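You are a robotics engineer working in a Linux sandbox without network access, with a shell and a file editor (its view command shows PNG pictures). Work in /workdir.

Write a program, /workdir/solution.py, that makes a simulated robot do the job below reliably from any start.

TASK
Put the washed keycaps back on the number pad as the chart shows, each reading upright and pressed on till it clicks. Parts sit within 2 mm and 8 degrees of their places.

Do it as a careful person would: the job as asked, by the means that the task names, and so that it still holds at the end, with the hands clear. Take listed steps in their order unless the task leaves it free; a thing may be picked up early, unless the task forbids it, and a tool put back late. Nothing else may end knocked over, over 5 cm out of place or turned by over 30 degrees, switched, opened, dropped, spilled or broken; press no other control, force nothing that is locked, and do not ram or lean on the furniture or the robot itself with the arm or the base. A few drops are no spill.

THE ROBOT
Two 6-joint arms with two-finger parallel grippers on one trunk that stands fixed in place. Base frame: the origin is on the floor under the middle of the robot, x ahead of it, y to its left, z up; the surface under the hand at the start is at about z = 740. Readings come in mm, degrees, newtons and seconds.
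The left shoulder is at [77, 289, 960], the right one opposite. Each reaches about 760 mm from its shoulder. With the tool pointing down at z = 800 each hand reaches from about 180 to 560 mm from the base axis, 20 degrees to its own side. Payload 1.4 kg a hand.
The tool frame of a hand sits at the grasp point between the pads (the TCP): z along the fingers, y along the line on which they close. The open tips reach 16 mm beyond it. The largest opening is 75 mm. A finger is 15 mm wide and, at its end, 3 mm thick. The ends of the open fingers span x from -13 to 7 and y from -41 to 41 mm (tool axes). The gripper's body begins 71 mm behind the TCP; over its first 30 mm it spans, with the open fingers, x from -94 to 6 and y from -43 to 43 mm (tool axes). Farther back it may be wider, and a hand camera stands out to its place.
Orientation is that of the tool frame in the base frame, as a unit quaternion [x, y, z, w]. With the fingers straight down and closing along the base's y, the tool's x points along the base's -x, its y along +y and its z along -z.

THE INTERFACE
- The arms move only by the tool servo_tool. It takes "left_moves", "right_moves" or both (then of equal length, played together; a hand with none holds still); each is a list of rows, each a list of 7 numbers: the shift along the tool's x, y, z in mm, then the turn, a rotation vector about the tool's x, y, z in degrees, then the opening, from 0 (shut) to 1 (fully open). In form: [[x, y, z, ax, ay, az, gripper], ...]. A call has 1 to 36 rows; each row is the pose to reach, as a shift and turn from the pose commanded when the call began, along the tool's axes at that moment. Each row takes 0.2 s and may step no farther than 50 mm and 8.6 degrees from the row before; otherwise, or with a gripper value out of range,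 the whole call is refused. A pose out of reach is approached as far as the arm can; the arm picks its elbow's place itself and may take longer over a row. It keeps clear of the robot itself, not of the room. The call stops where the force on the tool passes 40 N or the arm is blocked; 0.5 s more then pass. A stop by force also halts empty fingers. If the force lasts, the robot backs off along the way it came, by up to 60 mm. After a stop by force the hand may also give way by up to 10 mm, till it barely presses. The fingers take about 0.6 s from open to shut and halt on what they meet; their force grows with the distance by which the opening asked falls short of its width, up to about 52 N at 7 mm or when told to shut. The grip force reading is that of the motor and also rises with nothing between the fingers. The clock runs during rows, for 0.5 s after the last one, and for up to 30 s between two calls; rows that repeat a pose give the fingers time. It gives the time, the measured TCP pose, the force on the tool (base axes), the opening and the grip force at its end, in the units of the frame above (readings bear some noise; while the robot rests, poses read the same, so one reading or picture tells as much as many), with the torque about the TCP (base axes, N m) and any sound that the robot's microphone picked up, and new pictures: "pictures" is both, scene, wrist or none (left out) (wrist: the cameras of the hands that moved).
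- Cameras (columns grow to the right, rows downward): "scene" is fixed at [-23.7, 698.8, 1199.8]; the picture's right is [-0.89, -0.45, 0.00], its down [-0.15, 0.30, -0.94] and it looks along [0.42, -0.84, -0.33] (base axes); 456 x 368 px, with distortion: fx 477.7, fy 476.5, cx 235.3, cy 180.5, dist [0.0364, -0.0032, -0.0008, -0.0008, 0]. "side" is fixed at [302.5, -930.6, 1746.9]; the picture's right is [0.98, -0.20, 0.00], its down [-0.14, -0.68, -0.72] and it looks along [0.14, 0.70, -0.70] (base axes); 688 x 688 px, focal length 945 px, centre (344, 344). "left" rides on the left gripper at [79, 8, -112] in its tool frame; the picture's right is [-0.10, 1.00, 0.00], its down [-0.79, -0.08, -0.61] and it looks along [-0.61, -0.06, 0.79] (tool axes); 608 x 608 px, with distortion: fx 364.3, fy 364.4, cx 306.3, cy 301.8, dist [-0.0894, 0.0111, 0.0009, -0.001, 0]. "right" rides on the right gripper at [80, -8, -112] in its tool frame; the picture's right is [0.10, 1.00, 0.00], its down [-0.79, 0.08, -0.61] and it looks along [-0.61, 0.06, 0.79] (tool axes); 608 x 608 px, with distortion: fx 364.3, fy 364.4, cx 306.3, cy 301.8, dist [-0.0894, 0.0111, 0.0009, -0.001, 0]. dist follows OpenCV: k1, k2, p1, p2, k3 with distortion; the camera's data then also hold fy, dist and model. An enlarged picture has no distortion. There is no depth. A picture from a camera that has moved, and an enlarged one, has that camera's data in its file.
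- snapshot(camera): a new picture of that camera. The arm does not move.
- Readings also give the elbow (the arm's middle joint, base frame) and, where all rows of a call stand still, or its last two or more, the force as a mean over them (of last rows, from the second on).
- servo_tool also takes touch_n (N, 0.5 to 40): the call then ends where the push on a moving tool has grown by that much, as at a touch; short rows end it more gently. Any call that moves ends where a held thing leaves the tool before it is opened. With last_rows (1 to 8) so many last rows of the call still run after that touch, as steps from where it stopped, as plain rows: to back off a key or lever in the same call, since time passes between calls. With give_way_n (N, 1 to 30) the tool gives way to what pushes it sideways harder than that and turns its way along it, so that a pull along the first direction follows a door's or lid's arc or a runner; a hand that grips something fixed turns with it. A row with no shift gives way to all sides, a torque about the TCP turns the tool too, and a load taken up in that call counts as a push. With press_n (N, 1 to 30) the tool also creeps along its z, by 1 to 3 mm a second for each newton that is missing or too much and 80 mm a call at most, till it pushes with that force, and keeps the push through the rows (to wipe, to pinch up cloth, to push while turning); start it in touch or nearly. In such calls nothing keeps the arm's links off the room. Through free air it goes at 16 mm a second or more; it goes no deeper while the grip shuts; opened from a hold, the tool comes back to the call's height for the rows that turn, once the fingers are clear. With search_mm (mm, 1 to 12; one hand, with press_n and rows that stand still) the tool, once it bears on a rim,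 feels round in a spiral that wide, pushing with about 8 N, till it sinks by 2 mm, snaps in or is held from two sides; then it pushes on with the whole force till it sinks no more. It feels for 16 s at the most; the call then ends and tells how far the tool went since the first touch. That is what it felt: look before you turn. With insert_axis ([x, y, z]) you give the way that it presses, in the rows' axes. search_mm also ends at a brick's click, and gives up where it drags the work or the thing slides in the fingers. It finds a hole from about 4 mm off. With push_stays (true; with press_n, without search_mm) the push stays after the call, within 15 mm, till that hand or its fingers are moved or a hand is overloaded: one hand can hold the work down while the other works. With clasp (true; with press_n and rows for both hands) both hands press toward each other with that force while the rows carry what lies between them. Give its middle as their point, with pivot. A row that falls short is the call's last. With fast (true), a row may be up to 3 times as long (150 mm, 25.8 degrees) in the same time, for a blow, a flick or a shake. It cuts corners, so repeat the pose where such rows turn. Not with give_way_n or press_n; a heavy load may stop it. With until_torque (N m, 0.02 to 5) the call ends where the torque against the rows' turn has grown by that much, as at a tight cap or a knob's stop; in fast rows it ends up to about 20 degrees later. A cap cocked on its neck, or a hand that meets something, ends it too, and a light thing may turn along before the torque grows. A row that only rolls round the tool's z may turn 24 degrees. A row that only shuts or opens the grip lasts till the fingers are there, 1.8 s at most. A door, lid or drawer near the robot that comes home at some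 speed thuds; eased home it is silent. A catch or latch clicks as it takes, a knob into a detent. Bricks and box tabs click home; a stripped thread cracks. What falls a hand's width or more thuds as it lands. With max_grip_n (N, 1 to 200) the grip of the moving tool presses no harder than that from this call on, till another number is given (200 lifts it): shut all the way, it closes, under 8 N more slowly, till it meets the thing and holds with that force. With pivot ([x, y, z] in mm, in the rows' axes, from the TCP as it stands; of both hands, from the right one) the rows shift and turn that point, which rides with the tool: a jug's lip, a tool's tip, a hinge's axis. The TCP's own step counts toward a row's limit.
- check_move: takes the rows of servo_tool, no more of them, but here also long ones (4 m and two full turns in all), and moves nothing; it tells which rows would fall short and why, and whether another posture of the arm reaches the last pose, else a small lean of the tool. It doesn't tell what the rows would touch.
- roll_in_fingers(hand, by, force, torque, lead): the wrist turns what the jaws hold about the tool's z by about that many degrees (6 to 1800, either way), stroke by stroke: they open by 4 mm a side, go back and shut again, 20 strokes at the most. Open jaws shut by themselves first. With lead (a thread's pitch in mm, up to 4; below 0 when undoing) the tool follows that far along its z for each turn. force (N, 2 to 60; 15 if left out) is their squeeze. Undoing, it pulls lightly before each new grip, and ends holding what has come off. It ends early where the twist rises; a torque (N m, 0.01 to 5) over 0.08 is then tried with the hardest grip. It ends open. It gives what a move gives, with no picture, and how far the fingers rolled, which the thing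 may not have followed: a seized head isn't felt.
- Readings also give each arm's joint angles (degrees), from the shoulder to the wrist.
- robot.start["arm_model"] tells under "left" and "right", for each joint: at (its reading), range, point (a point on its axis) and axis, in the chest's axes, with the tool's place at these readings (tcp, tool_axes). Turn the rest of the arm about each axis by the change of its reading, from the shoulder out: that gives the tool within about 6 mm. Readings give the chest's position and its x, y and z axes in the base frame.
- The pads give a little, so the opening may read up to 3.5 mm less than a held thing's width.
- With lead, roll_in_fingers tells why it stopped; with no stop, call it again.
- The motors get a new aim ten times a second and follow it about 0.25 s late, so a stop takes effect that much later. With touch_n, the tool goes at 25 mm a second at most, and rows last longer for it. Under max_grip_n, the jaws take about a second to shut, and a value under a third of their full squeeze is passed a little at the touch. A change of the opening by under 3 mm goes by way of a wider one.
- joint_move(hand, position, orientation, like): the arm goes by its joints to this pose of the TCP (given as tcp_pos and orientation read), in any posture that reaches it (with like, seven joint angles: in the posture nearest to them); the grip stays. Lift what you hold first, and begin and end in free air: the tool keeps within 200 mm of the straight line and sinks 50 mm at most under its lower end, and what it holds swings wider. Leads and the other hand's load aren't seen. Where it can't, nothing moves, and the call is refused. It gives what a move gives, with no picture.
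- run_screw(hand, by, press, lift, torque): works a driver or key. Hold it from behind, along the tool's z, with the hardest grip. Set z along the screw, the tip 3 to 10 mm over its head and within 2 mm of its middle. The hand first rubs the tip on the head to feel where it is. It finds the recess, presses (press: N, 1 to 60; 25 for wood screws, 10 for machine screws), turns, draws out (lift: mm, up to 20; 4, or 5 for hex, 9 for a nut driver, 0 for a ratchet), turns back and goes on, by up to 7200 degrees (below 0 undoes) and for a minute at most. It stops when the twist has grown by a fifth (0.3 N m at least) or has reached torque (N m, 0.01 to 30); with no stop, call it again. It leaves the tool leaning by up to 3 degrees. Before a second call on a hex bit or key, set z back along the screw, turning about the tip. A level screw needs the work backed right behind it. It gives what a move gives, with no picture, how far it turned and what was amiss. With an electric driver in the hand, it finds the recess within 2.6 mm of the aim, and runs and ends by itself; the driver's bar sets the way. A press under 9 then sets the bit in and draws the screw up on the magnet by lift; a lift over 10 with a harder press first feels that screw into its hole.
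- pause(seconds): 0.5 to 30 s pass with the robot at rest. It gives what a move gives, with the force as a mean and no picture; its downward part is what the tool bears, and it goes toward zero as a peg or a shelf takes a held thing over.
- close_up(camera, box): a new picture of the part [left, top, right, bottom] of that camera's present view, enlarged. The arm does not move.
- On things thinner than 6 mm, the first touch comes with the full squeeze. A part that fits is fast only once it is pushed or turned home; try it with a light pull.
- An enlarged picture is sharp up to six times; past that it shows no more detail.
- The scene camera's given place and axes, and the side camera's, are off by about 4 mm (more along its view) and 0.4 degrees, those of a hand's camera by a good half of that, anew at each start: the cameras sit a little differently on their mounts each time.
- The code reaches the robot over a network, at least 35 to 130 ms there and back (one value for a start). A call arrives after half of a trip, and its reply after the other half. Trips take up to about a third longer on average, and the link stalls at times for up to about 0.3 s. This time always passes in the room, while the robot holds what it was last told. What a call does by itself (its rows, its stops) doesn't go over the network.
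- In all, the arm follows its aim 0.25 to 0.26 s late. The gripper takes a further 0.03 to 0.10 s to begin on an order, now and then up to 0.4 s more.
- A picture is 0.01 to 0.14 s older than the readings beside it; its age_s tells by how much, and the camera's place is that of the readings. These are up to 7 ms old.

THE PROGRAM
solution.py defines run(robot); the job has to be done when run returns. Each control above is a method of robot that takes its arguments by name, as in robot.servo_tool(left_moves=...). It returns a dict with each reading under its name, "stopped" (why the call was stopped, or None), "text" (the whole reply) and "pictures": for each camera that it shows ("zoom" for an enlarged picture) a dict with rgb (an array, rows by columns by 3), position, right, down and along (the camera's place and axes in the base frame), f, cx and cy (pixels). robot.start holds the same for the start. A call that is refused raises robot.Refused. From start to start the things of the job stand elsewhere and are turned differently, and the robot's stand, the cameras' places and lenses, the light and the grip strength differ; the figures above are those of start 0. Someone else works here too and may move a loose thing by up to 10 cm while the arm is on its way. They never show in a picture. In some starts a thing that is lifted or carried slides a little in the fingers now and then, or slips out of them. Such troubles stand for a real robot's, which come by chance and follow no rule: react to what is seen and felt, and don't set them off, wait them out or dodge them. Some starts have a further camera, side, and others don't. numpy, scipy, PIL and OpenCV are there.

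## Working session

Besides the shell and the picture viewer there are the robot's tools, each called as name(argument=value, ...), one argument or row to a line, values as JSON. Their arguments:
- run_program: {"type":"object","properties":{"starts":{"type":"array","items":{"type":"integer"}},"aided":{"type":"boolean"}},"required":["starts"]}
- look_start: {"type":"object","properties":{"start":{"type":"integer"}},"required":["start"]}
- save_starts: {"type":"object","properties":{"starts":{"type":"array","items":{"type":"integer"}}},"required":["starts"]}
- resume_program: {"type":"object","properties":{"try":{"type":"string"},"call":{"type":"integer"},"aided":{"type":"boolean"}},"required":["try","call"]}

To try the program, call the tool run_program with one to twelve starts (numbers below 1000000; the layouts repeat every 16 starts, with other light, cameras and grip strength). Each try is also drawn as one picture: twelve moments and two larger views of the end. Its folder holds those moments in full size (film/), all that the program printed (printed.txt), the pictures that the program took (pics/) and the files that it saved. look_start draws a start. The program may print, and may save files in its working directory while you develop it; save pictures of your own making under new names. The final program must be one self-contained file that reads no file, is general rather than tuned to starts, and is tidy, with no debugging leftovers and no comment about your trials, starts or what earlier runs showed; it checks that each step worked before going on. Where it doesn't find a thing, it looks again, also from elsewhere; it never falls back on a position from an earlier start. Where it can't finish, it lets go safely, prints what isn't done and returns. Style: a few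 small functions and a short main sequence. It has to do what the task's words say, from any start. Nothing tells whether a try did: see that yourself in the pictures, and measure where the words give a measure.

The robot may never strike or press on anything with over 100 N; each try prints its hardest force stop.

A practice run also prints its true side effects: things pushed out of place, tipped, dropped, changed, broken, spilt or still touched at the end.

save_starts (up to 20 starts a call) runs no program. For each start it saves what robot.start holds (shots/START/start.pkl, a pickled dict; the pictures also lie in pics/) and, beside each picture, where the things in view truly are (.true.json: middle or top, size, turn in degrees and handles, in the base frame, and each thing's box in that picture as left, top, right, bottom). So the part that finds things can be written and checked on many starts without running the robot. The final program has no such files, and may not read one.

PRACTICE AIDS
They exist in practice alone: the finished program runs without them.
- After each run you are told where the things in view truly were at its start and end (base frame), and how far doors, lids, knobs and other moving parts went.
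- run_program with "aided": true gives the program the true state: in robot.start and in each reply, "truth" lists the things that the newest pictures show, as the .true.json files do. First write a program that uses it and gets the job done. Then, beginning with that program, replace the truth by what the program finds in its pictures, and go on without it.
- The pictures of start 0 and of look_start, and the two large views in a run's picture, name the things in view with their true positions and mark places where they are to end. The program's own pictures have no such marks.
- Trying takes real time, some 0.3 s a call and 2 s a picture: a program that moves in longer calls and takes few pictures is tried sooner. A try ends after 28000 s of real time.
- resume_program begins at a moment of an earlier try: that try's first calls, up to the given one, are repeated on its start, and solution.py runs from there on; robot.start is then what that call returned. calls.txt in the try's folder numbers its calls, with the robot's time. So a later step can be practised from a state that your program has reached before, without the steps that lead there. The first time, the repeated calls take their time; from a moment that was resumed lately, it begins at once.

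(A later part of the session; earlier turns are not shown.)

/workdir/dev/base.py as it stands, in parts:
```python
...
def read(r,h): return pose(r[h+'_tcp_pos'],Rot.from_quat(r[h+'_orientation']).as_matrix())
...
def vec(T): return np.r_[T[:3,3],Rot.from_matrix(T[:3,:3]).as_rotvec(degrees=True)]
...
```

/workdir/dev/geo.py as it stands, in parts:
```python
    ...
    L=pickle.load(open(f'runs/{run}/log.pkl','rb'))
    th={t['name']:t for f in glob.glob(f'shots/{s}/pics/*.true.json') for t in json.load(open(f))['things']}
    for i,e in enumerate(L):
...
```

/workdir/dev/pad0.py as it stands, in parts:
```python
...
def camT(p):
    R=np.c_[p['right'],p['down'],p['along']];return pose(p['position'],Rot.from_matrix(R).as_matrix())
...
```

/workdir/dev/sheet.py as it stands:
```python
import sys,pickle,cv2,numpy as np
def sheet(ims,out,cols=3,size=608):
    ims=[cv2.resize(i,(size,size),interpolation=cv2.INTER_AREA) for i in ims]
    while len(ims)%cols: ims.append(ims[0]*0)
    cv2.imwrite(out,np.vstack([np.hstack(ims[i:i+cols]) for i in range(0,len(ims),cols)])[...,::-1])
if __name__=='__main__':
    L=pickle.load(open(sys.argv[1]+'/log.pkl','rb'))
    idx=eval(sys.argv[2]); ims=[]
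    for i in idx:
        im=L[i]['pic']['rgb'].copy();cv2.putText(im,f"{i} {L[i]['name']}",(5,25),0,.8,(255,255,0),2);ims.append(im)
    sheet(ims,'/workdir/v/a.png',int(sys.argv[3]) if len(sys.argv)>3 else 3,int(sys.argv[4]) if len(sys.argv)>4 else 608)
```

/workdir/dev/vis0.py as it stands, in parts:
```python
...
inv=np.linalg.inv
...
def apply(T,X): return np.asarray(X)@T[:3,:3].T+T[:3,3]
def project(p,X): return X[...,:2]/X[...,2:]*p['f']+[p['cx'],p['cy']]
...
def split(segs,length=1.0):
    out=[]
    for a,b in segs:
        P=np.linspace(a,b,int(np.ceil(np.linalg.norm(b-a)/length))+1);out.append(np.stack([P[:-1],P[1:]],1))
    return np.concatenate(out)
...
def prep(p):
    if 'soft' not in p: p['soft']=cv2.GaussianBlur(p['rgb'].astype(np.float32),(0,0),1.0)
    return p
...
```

View /workdir/v/a.png

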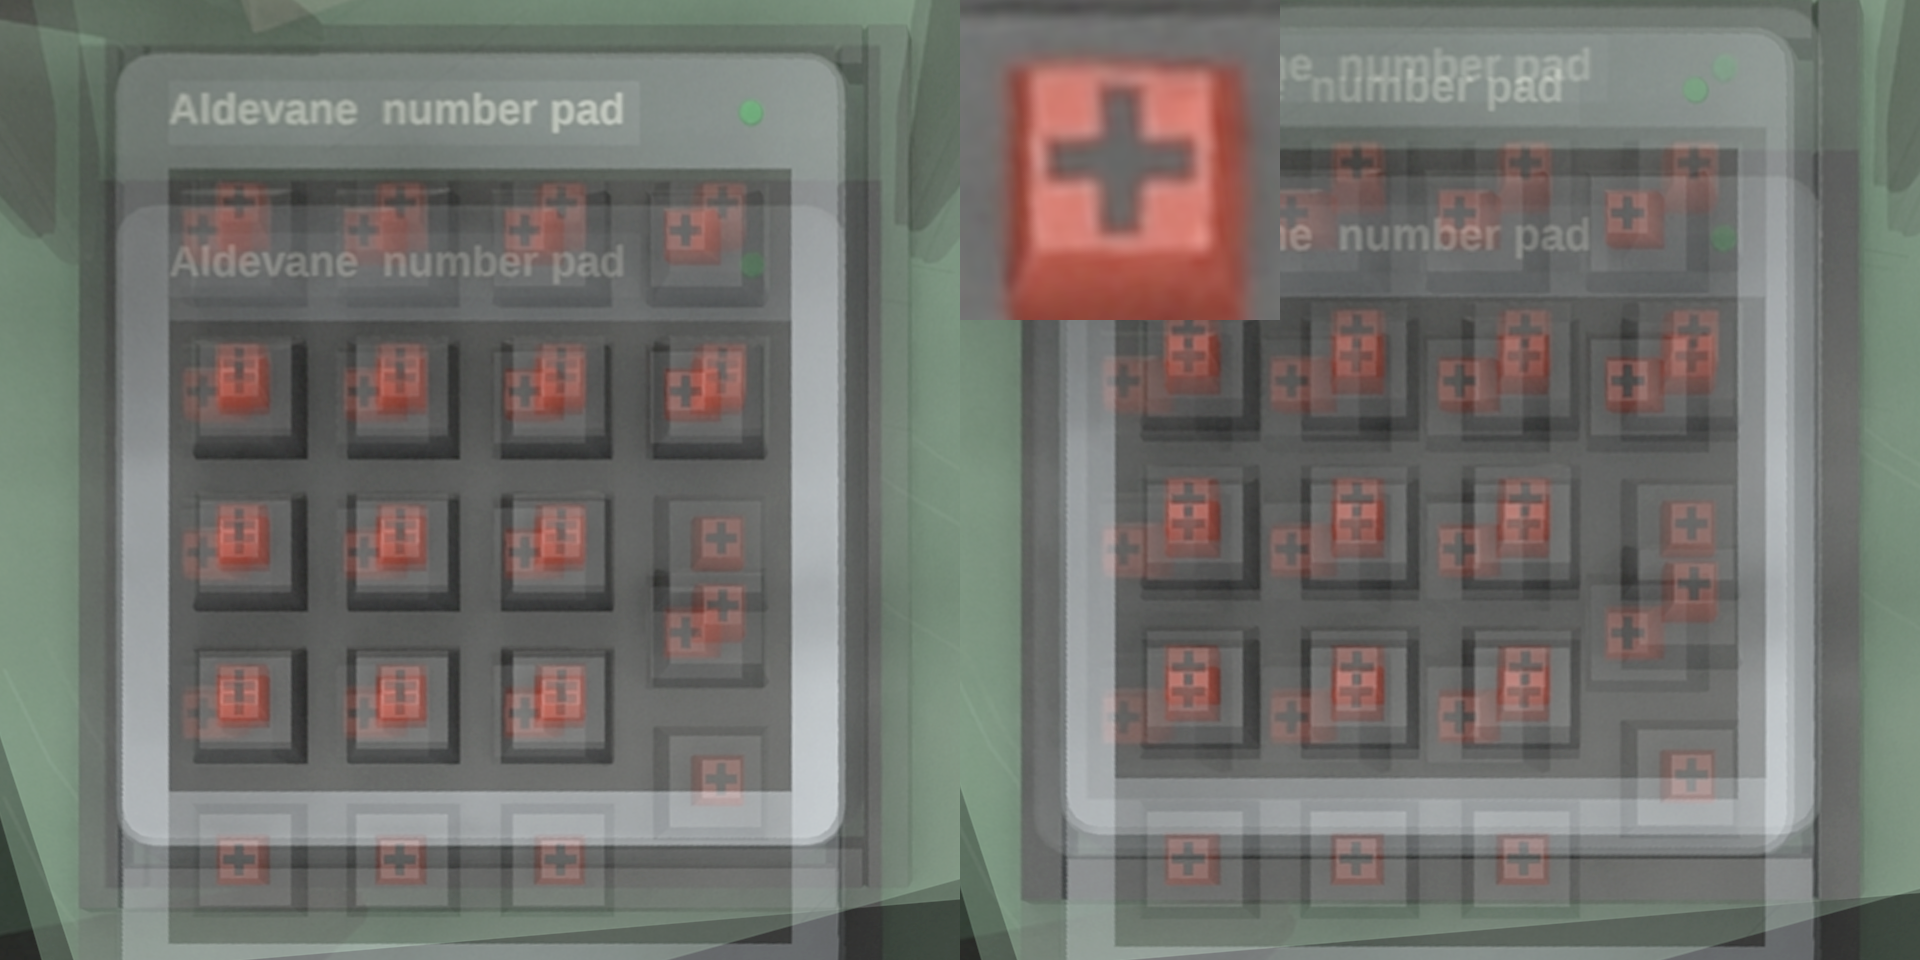

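```bash
cd /workdir; cat > dev/t.py <<'EOF'
from vis0 import *
from sheet import sheet
from scipy.optimize import least_squares
ims=[]
def tips(p,X,w):
    out=[]
    for s in (-1,1):
        y,z=np.meshgrid(s*w/2+np.arange(-100,101)/10,np.arange(280,0,-1)/10)
        uv=project(p,apply(inv(X),np.dstack([0*y+2,y,z]))).astype(np.float32)
        g=cv2.remap(prep(p)['soft'],uv[...,0],uv[...,1],cv2.INTER_LINEAR,borderMode=cv2.BORDER_REPLICATE)
        e=np.clip(4*(g[...,1]-.8*g[...,0]),0,255).astype(np.uint8);m=cv2.threshold(e,0,1,cv2.THRESH_OTSU+cv2.THRESH_BINARY_INV)[1]
        lab,n=ndi.label(m);k=np.bincount(lab[-1])[1:].argmax()+1;b=lab==k
        top=z[b].max();b&=z>top-1.5;out.append([2,y[b].mean(),z[b].mean()])
        g=g.astype(np.uint8);g[...,2]+=m*80;g[b,0]=255;ims.append(g)
    return np.array(out)
for run in ('007_start14','007_start7'):
  for h in ('right','left'):
    L=[e for e in pickle.load(open(f'runs/{run}/log.pkl','rb')) if e['name']=='tips' and e['hand']==h][:4]
    X=inv(read(L[-1]['r'],h))@camT(L[-1]['pic']);O=[(e['r'][h+'_width'],tips(e['pic'],X,e['r'][h+'_width'])) for e in L];c=X[:3,3]
    def f(x):
        out=[]
        for w,t in O:
            for s,o in zip((-1,1),t):
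                P=x[:3]+s*(w/2+x[3])*np.array([x[4],1,0]);Q=c+(P-c)*(c[0]-2)/(c[0]-P[0]);out+=list((Q-o)[1:])
        return out
    r=least_squares(f,[0,0,16,0,0]);print(run,h,vec(X),r.x,np.abs(r.fun).max())
cv2.imwrite('v/a.png',np.vstack([np.hstack(ims[i:i+8]) for i in range(0,32,8)])[::2,::2,::-1])
for s in range(16):
    d=pickle.load(open(f'shots/{s}/start.pkl','rb'));print(s,[vec(inv(read(d,h))@camT(d['pictures'][h])) for h in ('left','right')])
EOF
python3 dev/t.py
```

```text
007_start14 right [  80.66   -7.02 -111.29  -30.45  -27.68   81.  ] [ 6.84  2.19 18.75  1.8   0.  ] 0.08728152387044474
007_start14 left [  78.45    8.78 -112.66  -28.35  -31.36   91.63] [ 3.16  1.39 13.37  1.66  0.  ] 0.05928971086055057
007_start7 right [  80.48   -8.3  -111.46  -30.63  -27.59   81.13] [ 5.75 -1.79 16.21  1.6   0.  ] 0.06035100602042931
007_start7 left [  80.06    8.7  -112.16  -28.52  -31.37   91.8 ] [13.34  1.01  3.42  0.47  0.02] 2.3698394298630916
0 [array([  78.37,    7.49, -112.38,  -28.34,  -31.28,   91.75]), array([  79.79,   -6.79, -111.69,  -30.56,  -27.66,   81.1 ])]
1 [array([  80.79,    6.86, -112.61,  -28.41,  -31.28,   91.71]), array([  78.29,   -8.63, -111.56,  -30.58,  -27.66,   80.97])]
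2 [array([  81.2 ,    7.9 , -111.94,  -28.51,  -31.36,   91.71]), array([  78.84,   -8.91, -111.76,  -30.63,  -27.69,   81.16])]
3 [array([  79.06,    6.52, -112.43,  -28.4 ,  -31.27,   91.76]), array([  78.92,   -7.13, -111.63,  -30.51,  -27.72,   81.17])]
4 [array([  80.34,    8.4 , -112.65,  -28.43,  -31.22,   91.65]), array([  79.8 ,   -8.94, -111.56,  -30.57,  -27.58,   81.1 ])]
5 [array([  79.22,    8.31, -112.15,  -28.51,  -31.32,   91.77]), array([  80.83,   -7.46, -111.82,  -30.58,  -27.84,   81.12])]
6 [array([  78.76,    7.94, -111.88,  -28.57,  -31.42,   91.76]), array([  79.51,   -6.79, -111.83,  -30.6 ,  -27.82,   81.13])]
7 [array([  80.  ,    8.43, -112.45,  -28.42,  -31.23,   91.87]), array([  80.49,   -8.12, -111.88,  -30.53,  -27.61,   81.22])]
8 [array([  78.25,    7.81, -112.3 ,  -28.46,  -31.3 ,   91.78]), array([  79.99,   -6.72, -111.47,  -30.57,  -27.76,   81.04])]
9 [array([  78.36,    8.63, -112.38,  -28.4 ,  -31.43,   91.73]), array([  80.41,   -6.78, -111.78,  -30.57,  -27.72,   81.02])]
10 [array([  80.29,    8.99, -112.43,  -28.46,  -31.32,   91.77]), array([  80.9 ,   -8.65, -111.44,  -30.59,  -27.68,   81.07])]
11 [array([  80.73,    7.23, -112.03,  -28.44,  -31.39,   91.67]), array([  78.98,   -8.63, -111.45,  -30.66,  -27.73,   81.15])]
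12 [array([  78.29,    6.87, -112.14,  -28.61,  -31.32,   91.76]), array([  79.08,   -6.31, -111.51,  -30.68,  -27.73,   81.09])]
13 [array([  79.67,    9.24, -112.32,  -28.42,  -31.3 ,   91.83]), array([  81.05,   -8.27, -111.74,  -30.45,  -27.72,   81.18])]
14 [array([  78.53,    8.6 , -112.57,  -28.34,  -31.34,   91.72]), array([  80.86,   -6.95, -111.8 ,  -30.42,  -27.7 ,   81.04])]
15 [array([  79.01,    9.03, -112.8 ,  -28.4 ,  -31.28,   91.74]), array([  81.09,   -7.57, -111.51,  -30.54,  -27.71,   81.16])]
```

```bash
cd /workdir; cat > dev/t2.py <<'EOF'
from vis0 import *
L=pickle.load(open('runs/006_start0/log.pkl','rb'))
for e in L[:22]+L[-10:-5]:
    R=read(e['r'],'right');C=camT(e['pic'])
    print(e['name'],C[:3,3]-apply(R,[79.6,-7.9,-111.9]),vec(inv(R)@C)[3:],R[:3,3]-e['cmd'][:3,3],e['r']['right_contact_force'],e['r']['time'])
EOF
python3 dev/t2.py
```

```text
pose [ 0.18  1.27 -0.33] [-30.55 -27.72  81.18] [-1.    1.4   0.37] [1.2, 0.7, 0.6] 6.3
pose [ 0.13  1.08 -0.2 ] [-30.52 -27.56  81.08] [-0.82  0.9  -1.23] [1.4, 1.1, 0.5] 7.3
pose [0.2  0.96 0.12] [-30.53 -27.62  81.15] [0.   0.07 0.1 ] [-0.6, -1.5, 0.6] 8.9
pose [-0.2   1.14  0.16] [-30.49 -27.67  81.1 ] [ 1.16  0.81 -0.19] [-1.8, -0.7, 0.1] 11.6
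pose [-0.08  1.07 -0.57] [-30.55 -27.71  81.11] [-0.16 -0.5  -1.33] [1.1, 0.4, 0.0] 12.8
pose [-0.18  0.86 -0.54] [-30.63 -27.69  81.16] [0.   0.2  0.91] [1.6, 1.2, -0.3] 15.2
pose [-0.53  1.07 -0.42] [-30.56 -27.71  81.11] [-1.   -0.82 -0.53] [1.7, 0.6, 0.3] 16.6
pose [-0.32  0.81 -0.69] [-30.67 -27.69  81.22] [0.8  0.1  1.21] [1.9, -0.3, -0.4] 17.9
pose [-0.04  0.68 -0.48] [-30.57 -27.67  81.  ] [ 0.1   0.5  -0.23] [0.6, 0.0, 0.4] 21.1
step0 1 [ 0.08  1.28 -0.25] [-30.51 -27.66  81.19] [-0.    0.1   0.27] [-1.3, -1.4, 0.5] 22.0
step0 2 [ 0.    1.47 -0.1 ] [-30.41 -27.74  81.19] [0.9  0.3  1.17] [-1.3, 0.0, 0.5] 22.8
step0 3 [ 0.    1.37 -0.2 ] [-30.41 -27.75  81.17] [0.6  0.5  0.97] [-1.1, -0.5, 0.1] 23.6
step0 4 [-0.1   1.27  0.1 ] [-30.43 -27.76  81.15] [0.7  0.5  0.47] [-1.4, -1.2, 0.4] 24.5
step0 5 [-0.22  1.18 -0.15] [-30.56 -27.76  81.17] [0.1  0.7  0.27] [-1.1, -0.3, -0.9] 25.3
step0 4 [-0.12  1.18 -0.05] [-30.49 -27.73  81.14] [ 0.6   0.6  -0.03] [0.2, -0.6, -0.3] 26.2
step0 3 [-0.28  1.02 -0.24] [-30.59 -27.65  81.14] [ 0.3   0.   -0.73] [1.1, 0.7, -0.3] 27.0
step0 2 [-0.33  1.12 -0.28] [-30.59 -27.72  81.1 ] [-0.3  -0.2  -0.73] [0.8, 0.1, -0.2] 27.8
step0 1 [ 0.07  1.12 -0.28] [-30.57 -27.68  81.06] [-0.3   0.1  -1.63] [0.7, 0.3, -0.1] 28.6
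step0 0 [ 0.07  1.22 -0.48] [-30.61 -27.69  81.04] [ 0.1  -0.3  -1.23] [1.3, 0.9, -0.5] 29.5
step0 -1 [ 0.19  1.22 -0.15] [-30.46 -27.6   81.13] [-0.6  -0.5  -1.63] [1.2, 1.1, -0.3] 30.3
step0 -2 [ 0.09  1.42 -0.25] [-30.48 -27.56  81.14] [-0.2  -0.6  -1.63] [0.7, 0.5, 0.2] 31.1
step0 -3 [ 0.09  1.42 -0.05] [-30.49 -27.58  81.15] [ 0.4  -1.2  -1.83] [0.4, 0.5, 0.3] 31.9
dither [ 0.08  1.5  -0.06] [-30.48 -27.7   81.13] [-0.12 -0.82 -0.57] [1.1, 0.1, 0.7] 59.6
dither [0.07 0.92 0.02] [-30.53 -27.58  81.16] [-0.1   0.52 -0.21] [-0.7, -0.3, 0.2] 63.1
dither [-0.2   0.92 -0.05] [-30.53 -27.56  81.17] [ 0.36 -0.18  0.21] [-1.3, -0.4, -0.2] 66.3
dither [-0.03  1.22 -0.08] [-30.47 -27.6   81.14] [0.09 0.4  0.16] [0.4, -1.6, -0.4] 69.5
dither [-0.03  1.1  -0.38] [-30.56 -27.71  81.13] [-0.75 -0.   -0.91] [0.6, 0.3, -0.2] 72.8
```

View /workdir/v/a.png

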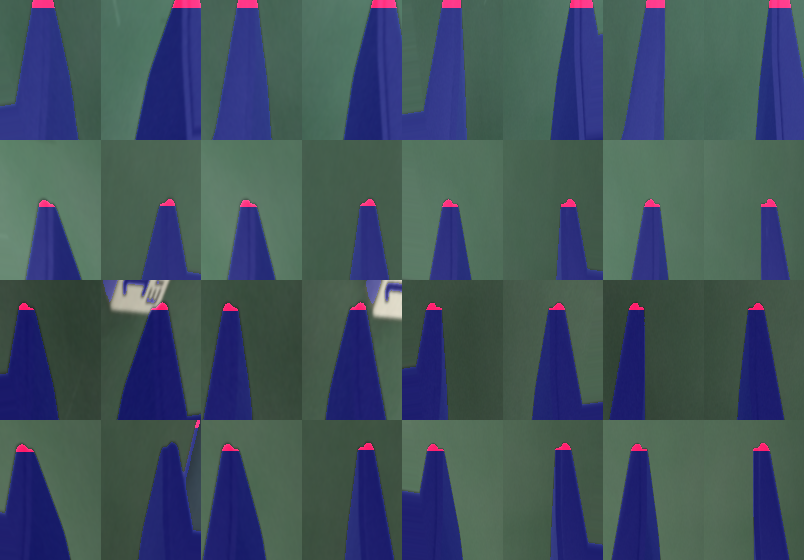

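```bash
cd /workdir; cat > dev/mkleg.py <<'EOF'
import pickle,cv2,numpy as np
t=pickle.load(open('dev/tmpl.pkl','rb'))
lab=dict(seven='7',eight='8',nine='9',minus='-',four='4',five='5',six='6',plus='+',one='1',two='2',three='3',zero='0',percent='%',point='.',enter='=')
def ncc(a,b): return np.corrcoef(a.ravel(),b.ravel())[0,1]
for N in (9,13):
    S={lab[n]:np.clip(np.round(cv2.resize(k[10:-10,10:-10],(N,N),interpolation=cv2.INTER_AREA)*9),0,9).astype(int) for n,k in t.items()}
    print(N,sorted([(round(ncc(a,np.rot90(b,k)),2).item(),n,m,k) for n,a in S.items() for m,b in S.items() for k in range(4) if n<m or (n==m and k)])[::-1][:6])
    if N==9:
        for n,a in S.items(): print(f'    "{n}": "'+' '.join(''.join(map(str,r)) for r in a)+'",')
EOF
python3 dev/mkleg.py
```

```text
9 [(0.86, '0', '6', 0), (0.85, '6', '9', 0), (0.83, '5', '6', 0), (0.83, '3', '9', 0), (0.83, '0', '9', 0), (0.82, '6', '8', 0)]
    "7": "056650000 011450000 001710000 005400000 008200000 006000000 111000000 335444451 212321230",
    "8": "026620000 063370000 036630000 064460000 073370000 025520000 212100000 325300000 022100000",
    "9": "026610000 073460000 073370000 026570000 043550000 015510000 232122210 334444430 102311300",
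    "-": "000000000 000000000 166652000 144331000 000000000 000000000 242012000 243344400 233434200",
    "4": "001630000 005740000 025540000 072650000 055761000 000320000 210022100 313544200 232322200",
    "5": "046640000 053000000 067730000 021280000 053470000 025510000 224103000 346445000 233334000",
    "6": "015620000 054330000 075620000 073370000 054460000 015510000 232122200 343354400 111321100",
    "+": "002200000 004300000 278771000 015410000 004300000 000000000 040030300 163545400 323434400",
    "1": "015500000 045600000 003600000 003600000 014610000 046660000 231000300 342544400 232234300",
    "2": "026620000 053460000 000650000 006500000 056210000 056650000 231000000 315444541 231322221",
    "3": "026620000 042460000 003630000 002550000 064470000 025520000 231132210 333343330 102311110",
    "0": "016610000 054450000 072270000 072270000 054450000 015510000 211010000 344461000 232332000",
    "%": "000000000 253320000 335540000 035523000 022351000 000000000 242102000 344425000 210424000",
    ".": "000000000 000000000 001100000 019910000 018800000 000000000 232002000 314543000 232322000",
    "=": "133331000 133331000 000000000 000000000 000000000 000000000 000000000 000000000 232233320",
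13 [(0.85, '3', '9', 0), (0.83, '6', '8', 0), (0.83, '0', '8', 0), (0.82, '6', '9', 0), (0.82, '5', '6', 0), (0.82, '0', '9', 0)]
```

```bash
cd /workdir; mkdir -p src; { cat <<'EOF'
"""Put the keycaps back on the number pad, steering by the wrist cameras.

Poses are 4x4 matrices in mm and degrees. A cap's frame lies in the middle of its underside and
the pad's amid the tops of its stems, both with x to the reader's right and z up. A hand's frame
is the tool frame moved out to the fingertips.
"""
from collections import namedtuple
from itertools import product

import cv2
import numpy as np
from numpy.linalg import inv, norm
from scipy.optimize import least_squares
from scipy.spatial.transform import Rotation

CHART = ["789-", "456+", "123=", "0%.="]
# The ink on each cap's top as a 9 x 9 thumbnail, from 0 (bare) to 9 (covered).
LEGENDS = {
EOF
python3 dev/mkleg.py | grep '^    "'; cat <<'EOF'
}
# A cap's cross sections as (half width, corner radius, height); the Enter cap is longer.
CAP_RINGS = [(9.0, 0.45, 0.0), (7.63, 1.54, 10.58), (7.22, 1.2, 11.0), (8.6, 0.75, 4.0)]
CAP_HEIGHT = 11.0
KEY_PITCH = 19.0
BENCH_Z, BOARD_Z, STEM_Z = 740.0, 748.0, 771.0
SEATED_Z = -4.5
FULL_OPENING = 75.0
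SIDES = {"left": 1, "right": -1}


EOF
} > src/a_head.py
cat > src/b_geom.py <<'EOF'
# ---------------------------------------------------------------- geometry

def frame(position=(0, 0, 0), rotation=(0, 0, 0)):
    pose = np.eye(4)
    pose[:3, :3], pose[:3, 3] = cv2.Rodrigues(np.radians(rotation))[0], position
    return pose


def shift(x=0, y=0, z=0):
    return frame((x, y, z))


def turn(x=0, y=0, z=0):
    return frame(rotation=(x, y, z))


def vector(pose):
    return np.r_[pose[:3, 3], Rotation.from_matrix(pose[:3, :3]).as_rotvec(degrees=True)]


def apply(pose, points):
    return np.asarray(points) @ pose[:3, :3].T + pose[:3, 3]


def tilt(pose):
    return np.degrees(np.arccos(np.clip(pose[2, 2], -1, 1)))


def pointing(heading, pitch):
    """Fingers down, then pitched forward along a heading."""
    return turn(z=heading) @ turn(y=180 - pitch)


def forward(side, q):
    """The hand's pose for six joint angles."""
    return (frame((60, 300 * side, 960), (0, 0, q[0])) @ frame((20, 0, 0), (0, q[1], 0))
            @ frame((0, 0, 264), (0, q[2], 0)) @ frame((0, 0, 252.2), (0, q[3], 0))
            @ frame((0, 0, 74), (-q[4], 0, 0)) @ turn(z=q[5]) @ shift(44, 0, 182.4))


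def joints(side, pose):
    """The six joint angles for a pose of the hand; beyond reach, the elbow's is 0."""
    wrist = apply(pose, (-44, 0, -182.4)) - (60, 300 * side, 960)
    azimuth = np.arctan2(wrist[1], wrist[0])
    wrist, x, z = np.array([wrist, pose[:3, 0], pose[:3, 2]]) @ turn(z=np.degrees(azimuth))[:3, :3]
    lean = np.arctan2(z[0], -z[2])
    out, up = wrist[0] - 20 - 74 * np.sin(lean), wrist[2] + 74 * np.cos(lean)
    elbow = np.arccos(np.clip((out ** 2 + up ** 2 - 264 ** 2 - 252.2 ** 2) / (528 * 252.2), -1, 1))
    shoulder = np.arctan2(out, up) - np.arctan2(252.2 * np.sin(elbow), 264 + 252.2 * np.cos(elbow))
    roll = np.arctan2(x[1] / np.hypot(z[0], z[2]), -x[0] * np.cos(lean) - x[2] * np.sin(lean))
    return np.degrees([azimuth, shoulder, elbow, np.pi - lean - shoulder - elbow, np.arcsin(z[1]), roll])


# ---------------------------------------------------------------- shapes

def ring(half_x, half_y, radius, z):
    """Sixteen points round a rectangle with rounded corners, anticlockwise."""
    signs = np.repeat([(1, 1), (-1, 1), (-1, -1), (1, -1)], 4, axis=0)
    angles = np.radians(np.arange(4)[:, None] * 90 + [0, 30, 60, 90]).ravel()
    centres = signs * (half_x - radius, half_y - radius)
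    return np.c_[centres + radius * np.c_[np.cos(angles), np.sin(angles)], np.full(16, z)]


def loop(points):
    return np.stack([points, np.roll(points, -1, axis=0)], axis=1)


def pieces(edges, length):
    """Cut edges into short pieces and leave out the tiny ones."""
    spans = edges[:, 1] - edges[:, 0]
    counts = np.round(norm(spans, axis=1) / length).astype(int)
    edge = np.repeat(np.arange(len(edges)), counts)
    share = ((np.arange(len(edge)) - (counts.cumsum() - counts)[edge])[:, None] + [0, 1]) / counts[edge, None]
    return edges[edge, :1] + share[..., None] * spans[edge, None]


CAP_POINTS = {long: np.vstack([ring(half, half + long * KEY_PITCH / 2, radius, z)
                               for half, radius, z in CAP_RINGS]) for long in (False, True)}
MIDDLE = (0, 0, CAP_HEIGHT / 2)
STEMS = {key: np.mean([((c - 1.5) * KEY_PITCH, (1.5 - r) * KEY_PITCH, 0)
                       for r, c in product(range(4), repeat=2) if CHART[r][c] == key], axis=0)
         for key in LEGENDS}
Cap = namedtuple("Cap", "pose long key")


def cap_edges(view, pose, long):
    """The edges of a cap that show in a view: its outline and the creases between its faces."""
    points, eye = CAP_POINTS[long], apply(inv(pose), view.pose[:3, 3])
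    base, top, waist = points[:16], points[16:32], points[48:]
    hull = cv2.convexHull(view.project(apply(pose, points)), returnPoints=False).ravel()
    normals = np.cross(np.roll(top, -1, axis=0) - top, top - base)
    facing = (normals * (eye - base)).sum(1) > 0.12 * norm(eye) * norm(normals, axis=1)
    edges = [loop(points[hull])]
    if eye[2] - CAP_HEIGHT > 0.12 * norm(eye):
        edges.append(loop(top)[facing])
    if eye[2] < -0.12 * norm(eye):
        edges += [loop(base)[facing], loop(ring(4.2, 4.2, 0, 0))]
    return pieces(np.vstack(edges), 1.0)


EOF
cat > src/c_vis.py <<'EOF'
# ---------------------------------------------------------------- seeing

class View:
    """An undistorted picture and the pose of the camera that took it."""

    def __init__(self, picture, pose):
        self.rgb = cv2.GaussianBlur(picture["rgb"].astype(np.float32), (0, 0), 1)
        self.f, self.centre, self.pose = picture["f"], np.array([picture["cx"], picture["cy"]]), pose

    def project(self, points):
        seen = apply(inv(self.pose), points)
        return (seen[..., :2] / np.maximum(seen[..., 2:], 1) * self.f + self.centre).astype(np.float32)

    def ray(self, pixel):
        ray = self.pose[:3, :3] @ np.r_[(pixel - self.centre) / self.f, 1]
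        return ray / norm(ray)

    def locate(self, pixel, z):
        ray = self.ray(pixel)
        return self.pose[:3, 3] + ray * (z - self.pose[2, 3]) / min(ray[2], -0.01)

    def scale(self, point):
        """Pixels per mm at a point."""
        return self.f / max(apply(inv(self.pose), point)[2], 1)

    def sample(self, pixels):
        return cv2.remap(self.rgb, pixels.astype(np.float32), None, cv2.INTER_LINEAR,
                         borderMode=cv2.BORDER_REPLICATE)


def seek_edges(view, edges, reach):
    """Across each edge: the way to the colour step nearby, its direction, and if there is one."""
    ends = view.project(edges)
    across = (ends[:, 1] - ends[:, 0]) @ [[0, -1], [1, 0]]
    across /= norm(across, axis=1, keepdims=True) + 1e-9
    steps = np.arange(-reach - 2, reach + 3)
    colours = view.sample(ends.mean(1)[:, None] + steps[:, None] * across[:, None])
    slope = norm(colours[:, 2:] - colours[:, :-2], axis=2)
    before, at, after = slope[:, :-2], slope[:, 1:-1], slope[:, 2:]
    merit = np.minimum(at, 30 + at / 10) * (at >= before) * (at > after) * np.exp(-(steps[2:-2] / reach) ** 2)
    fine = steps[2:-2] + np.clip((after - before) / np.maximum(4 * at - 2 * before - 2 * after, 1e-3), -1, 1)
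    return fine[np.arange(len(edges)), merit.argmax(1)], across, merit.max(1) > 4


def fit_edges(view, pose, model, reaches):
    """Pull a pose on to the picture. Gives the pose and the share of the edges that agree."""
    for reach in reaches:
        edges = model(pose)
        if len(edges) < 30:
            return pose, 0.0
        way, across, found = seek_edges(view, apply(pose, edges), reach)
        points, relative = edges.mean(1), inv(view.pose) @ pose
        seen = apply(relative, points)
        pull = np.c_[across, -(across * seen[:, :2]).sum(1) / seen[:, 2]] * view.f / seen[:, 2:] @ relative[:3, :3]
        slopes, step = np.c_[pull, np.radians(np.cross(points, pull))], np.zeros(6)
        for width in reach * np.array([1, 0.7, 0.5, 0.4, 0.3]):
            weighted = slopes.T * found / (1 + ((way - slopes @ step) / width) ** 2) ** 2
            step = np.linalg.solve(weighted @ slopes + 0.02 * np.eye(6), weighted @ way)
        pose = pose @ frame(step[:3], step[3:])
    return pose, np.mean(found * np.exp(-((way - slopes @ step) / 0.8) ** 2))


def cap_blobs(view, darkest=0):
    """Outlines of cap-sized patches; the green board and the blue bench both lack red."""
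    red, green, blue = cv2.split(view.rgb + 4)
    redness = cv2.GaussianBlur(np.log(red / green), (0, 0), 1) - 0.06 * (blue > 1.17 * green)
    ground = redness < min(-0.17, np.percentile(redness, 5) + 0.12)
    if not ground.any():
        return []
    mask = np.uint8((redness > np.median(redness[ground]) + 0.14) & (red > darkest * np.median(red[ground])))
    size = int(4 * view.scale(view.locate(np.array(mask.shape) / 2, BOARD_Z))) | 1
    disc = cv2.getStructuringElement(cv2.MORPH_ELLIPSE, (size, size))
    blobs = []
    for outline in cv2.findContours(cv2.morphologyEx(mask, cv2.MORPH_OPEN, disc), cv2.RETR_EXTERNAL,
                                    cv2.CHAIN_APPROX_NONE)[0]:
        area = cv2.contourArea(outline) / view.scale(view.locate(outline.mean((0, 1)), BOARD_Z)) ** 2
        if 100 < area < 1500 and 1 < outline.min() and outline.max() < len(mask) - 2:
            blobs.append(outline[:, 0])
    return blobs


def outline_poses(view, outline, long):
    """The poses in which a cap would have about this outline, the likeliest first."""
    ray = view.ray(outline.mean(0))
    look = frame(view.pose[:3, 3]) @ turn(z=np.degrees(np.arctan2(ray[1], ray[0]))) @ turn(y=np.degrees(np.arccos(ray[2])))
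    rays = np.array([view.ray(pixel) for pixel in cv2.convexHull(outline)[:, 0]]) @ look[:3, :3]
    angles = np.radians(np.arange(0, 360, 5))
    around = np.array([np.cos(angles), np.sin(angles)])
    extent = (rays[:, :2] / rays[:, 2:] @ around).max(0)
    extents = np.array([np.roll(extent, -k) for k in range(len(angles))]).T
    found = []
    for elevation, azimuth in product(range(5, 180, 10), range(0, 180 if long else 90, 10)):
        attitude = turn(x=elevation) @ turn(z=azimuth) @ inv(frame(MIDDLE))
        basis = np.c_[around.T, (apply(attitude, CAP_POINTS[long])[:, :2] @ around).max(0)]
        fits, misfits = np.linalg.lstsq(basis, extents, rcond=None)[:2]
        x, y, size = fits[:, misfits.argmin()]
        found.append((misfits.min(), look @ turn(z=5 * misfits.argmin()) @ shift(x / size, y / size, 1 / size) @ attitude))
    poses = []
    for _, pose in sorted(found, key=lambda item: item[0]):
        if all(tilt(inv(other) @ pose) > 22 for other in poses):
            poses.append(pose)
    return poses[:8]


def read_legend(view, pose, long):
    """Name the cap and turn its frame to read upright; the key is None if it can't be read."""
    eye = apply(inv(pose), view.pose[:3, 3])
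    x, y = np.meshgrid(np.linspace(-6.43, 6.43, 90), np.linspace(1, -1, 90) * (6.43 + 9.4 * long))
    top = view.sample(view.project(apply(pose, np.dstack([x, y, np.full_like(x, CAP_HEIGHT)]))))[..., 0] + 1
    bare = cv2.morphologyEx(top, cv2.MORPH_CLOSE, np.ones((29, 29)))
    ink = cv2.resize(1 - top / bare, (9, 9), interpolation=cv2.INTER_AREA)
    if eye[2] - CAP_HEIGHT < 0.2 * norm(eye) or ink.std() < 0.008:
        return Cap(pose, long, None)
    scores = sorted((np.corrcoef(np.rot90(ink, -k).ravel(), [int(c) for c in text if c != " "])[0, 1], key, k)
                    for key, text in LEGENDS.items() if long == (key == "=") for k in range(0, 4, 1 + long))
    score, key, k = scores[-1]
    if score < 0.85 or score < scores[-2][0] + 0.05:
        return Cap(pose, long, None)
    return Cap(pose @ turn(z=90 * k), long, key)


def fit_cap(view, guess, long):
    """The cap near a guessed pose, and how well it agrees with the picture."""
    reach = int(np.clip(1.3 * view.scale(guess[:3, 3]), 4, 16))
    pose, score = fit_edges(view, guess, lambda p: cap_edges(view, p, long), (reach, reach, reach // 2, 3, 2, 2))
    cap = read_legend(view, pose, long)
    return cap, score + 0.3 * (cap.key is not None)


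def find_cap(view, near, within):
    """The cap that lies nearest to a point, in whatever attitude, or None."""
    blobs = [(norm(view.locate(outline.mean(0), near[2]) - near), outline)
             for darkest in (0, 0.9, 1.3) for outline in cap_blobs(view, darkest)]
    for distance, outline in sorted(blobs, key=lambda item: item[0]):
        red, _, blue = np.median(view.sample((outline + outline.mean(0))[None] / 2)[0], axis=0)
        long = bool(red > 2 * blue)
        if distance < within:
            cap, score = max((fit_cap(view, guess, long) for guess in outline_poses(view, outline, long)),
                             key=lambda item: item[1])
            if score > 0.72:
                return cap
    return None


EOF
cat > dev/t.py <<'EOF'
import sys,pickle,time,json,glob
sys.path.insert(0,'dev')
from pad0 import camT
from sheet import sheet
exec(''.join(open(f'src/{n}.py').read() for n in ('a_head','b_geom','c_vis')))
ims=[]
for run,s in (('007_start14',14),('007_start7',7)):
    L=pickle.load(open(f'runs/{run}/log.pkl','rb'))
    th={t['name']:t for f in glob.glob(f'shots/{s}/pics/*.true.json') for t in json.load(open(f))['things']}
    for i,e in enumerate(L):
        if 'keycap' not in e['name']: continue
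        t=th[e['name']];v=View(e['pic'],camT(e['pic']));near=np.array(t['centre'],float)
        t0=time.time();c=find_cap(v,near,60);dt=time.time()-t0
        sc=fit_cap(v,c.pose,c.long)[1] if c else 0
        if c is None or c.key is None or sc<1.2:
            print(run,i,e['name'],t['yaw'],t['tilt'],c and (c.key,round(tilt(c.pose)),round(np.degrees(np.arctan2(c.pose[1,0],c.pose[0,0]))),apply(c.pose,MIDDLE)-near,round(sc,2)),round(dt,2))
            im=e['pic']['rgb'].copy();cv2.putText(im,f"{i} {e['name']}",(5,25),0,.8,(255,255,0),2)
            for b in cap_blobs(v): 
                cv2.polylines(im,[b],1,(255,255,0))
                print('    ',[(round(tilt(c2.pose)),round(float(s2),2)) for g in outline_poses(v,b,'enter' in e['name']) for c2,s2 in [fit_cap(v,g,'enter' in e['name'])]])
            if c: cv2.polylines(im,v.project(apply(c.pose,cap_edges(v,c.pose,c.long))).round().astype(np.int32),0,(255,0,0))
            ims.append(im)
        else: print(e['name'][:5],c.key,round(tilt(c.pose)),round((np.degrees(np.arctan2(c.pose[1,0],c.pose[0,0]))-t['yaw']+180)%360-180),end=' | ')
sheet(ims[:12],'v/a.png',4,480)
EOF
python3 dev/t.py
```

```text
007_start14 0 eight keycap -97.0 0 None 0.1
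007_start14 2 eight keycap -97.0 0 None 0.32
     [(72, 0.22), (149, 0.26), (64, 0.33), (108, 0.34), (156, 0.3), (73, 0.23), (91, 0.24), (34, 0.4)]
007_start14 4 nine keycap -163.0 99 (None, 96, -178, array([ 0.03, 13.21,  4.8 ]), np.float64(0.79)) 0.13
     [(96, 0.79), (40, 0.36), (84, 0.18), (146, 0.18), (71, 0.27), (101, 0.24), (55, 0.27), (133, 0.28)]
four  4 5 -2 | six k 6 3 -1 | six k 6 3 -2 | six k 6 4 -2 | plus  + 2 -2 | plus  + 2 -2 | plus  + 3 -2 | one k 1 3 -1 | one k 1 2 -2 | one k 1 2 -2 | 007_start14 18 three keycap 7.0 0 ('3', 3, 6, array([-3.61, 10.52, -0.45]), np.float64(0.99)) 0.15
     [(2, 1.27), (89, 0.48), (18, 0.48), (109, 0.34), (62, 0.31), (152, 0.23), (116, 0.35), (39, 0.3)]
three 3 3 -2 | three 3 3 -2 | zero  0 2 -2 | zero  0 3 -2 | zero  0 3 -2 | perce % 2 -2 | perce % 2 -2 | perce % 2 -2 | seven 7 3 1 | seven 7 2 1 | seven 7 3 1 | 007_start14 40 minus keycap 61.0 31 None 0.26
     [(40, 0.66), (104, 0.17), (57, 0.21), (59, 0.28), (106, 0.26), (25, 0.5), (55, 0.26), (119, 0.24)]
007_start14 41 minus keycap 61.0 31 (None, 29, -118, array([ 1.79, -2.37,  9.3 ]), np.float64(0.85)) 0.13
     [(29, 0.85), (45, 0.15), (25, 0.27), (106, 0.11), (70, 0.16), (95, 0.18), (125, 0.08), (84, 0.14)]
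five  5 3 1 | five  5 11 1 | five  5 2 0 | two k 2 2 1 | two k 2 2 1 | two k 2 2 1 | enter = 20 1 | enter = 21 1 | enter = 21 0 | 007_start14 54 point keycap 6.0 0 ('.', 5, 7, array([ 2.37, -5.18,  4.67]), np.float64(1.19)) 0.15
     [(2, 1.19), (146, 0.34), (176, 0.4), (41, 0.35), (121, 0.44), (32, 0.53), (73, 0.44), (117, 0.32)]
point . 2 1 | point . 2 1 | seven 7 4 -2 | seven 7 1 -3 | seven 7 2 -3 | eight 8 1 -3 | eight 8 1 -3 | eight 8 1 -4 | nine  9 1 -3 | nine  9 1 -2 | four  4 1 -3 | four  4 2 -3 | four  4 2 -3 | 007_start7 15 five keycap -11.0 0 ('5', 5, -15, array([-4.08,  1.16, -2.52]), np.float64(1.02)) 0.3
     [(141, 0.44), (5, 0.95), (165, 0.41), (35, 0.45), (33, 0.56), (129, 0.44), (8, 0.48), (152, 0.15)]
five  5 1 -3 | five  5 2 -4 | 007_start7 19 six keycap 177.0 0 ('6', 5, 175, array([-3.54,  1.87, -2.98]), np.float64(0.92)) 0.14
     [(5, 0.93), (144, 0.41), (166, 0.35), (31, 0.46), (31, 0.55), (129, 0.44), (32, 0.39), (172, 0.32)]
six k 6 2 -3 | six k 6 2 -3 | 007_start7 24 plus keycap -174.0 180 (None, 179, 93, array([ 0.96, -1.16, -2.36]), np.float64(0.74)) 0.13
     [(121, 0.39), (162, 0.38), (97, 0.16), (25, 0.31), (122, 0.26), (75, 0.3), (96, 0.34), (179, 0.74)]
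one k 1 1 -3 | one k 1 1 -3 | one k 1 2 -3 | two k 2 2 -3 | two k 2 1 -3 | two k 2 1 -3 | three 3 1 -3 | three 3 1 -3 | three 3 2 -3 | 007_start7 37 enter keycap 109.0 0 ('=', 6, 105, array([-3.94, -3.7 , -1.69]), np.float64(0.99)) 0.18
     [(149, 0.55), (6, 0.91), (164, 0.38), (34, 0.4), (26, 0.44), (158, 0.37), (14, 0.51), (149, 0.55)]
enter = 1 -3 | enter = 4 -3 | 007_start7 42 zero keycap -105.0 44 (None, 45, -17, array([ 0.62,  0.11, -2.04]), np.float64(0.9)) 0.19
     [(45, 0.9), (35, 0.35), (68, 0.18), (136, 0.09), (65, 0.24), (54, 0.14), (112, 0.12), (110, 0.11)]
007_start7 43 zero keycap -105.0 44 None 0.27
     [(43, 0.66), (23, 0.28), (48, 0.28), (27, 0.26), (130, 0.12), (111, 0.17), (90, 0.25), (64, 0.3)]
point . 3 -2 | point . 1 -3 | point . 2 -3 | minus - 2 2 | minus - 2 2 | minus - 1 2 | perce % 2 2 | perce % 2 2 | 007_start7 60 percent keycap 163.0 0 ('%', 3, 165, array([-4.41, -3.41,  3.85]), np.float64(0.99)) 0.13
     [(3, 0.99), (131, 0.4), (26, 0.58), (116, 0.39), (39, 0.45), (164, 0.36), (44, 0.39), (178, 0.37)]
```

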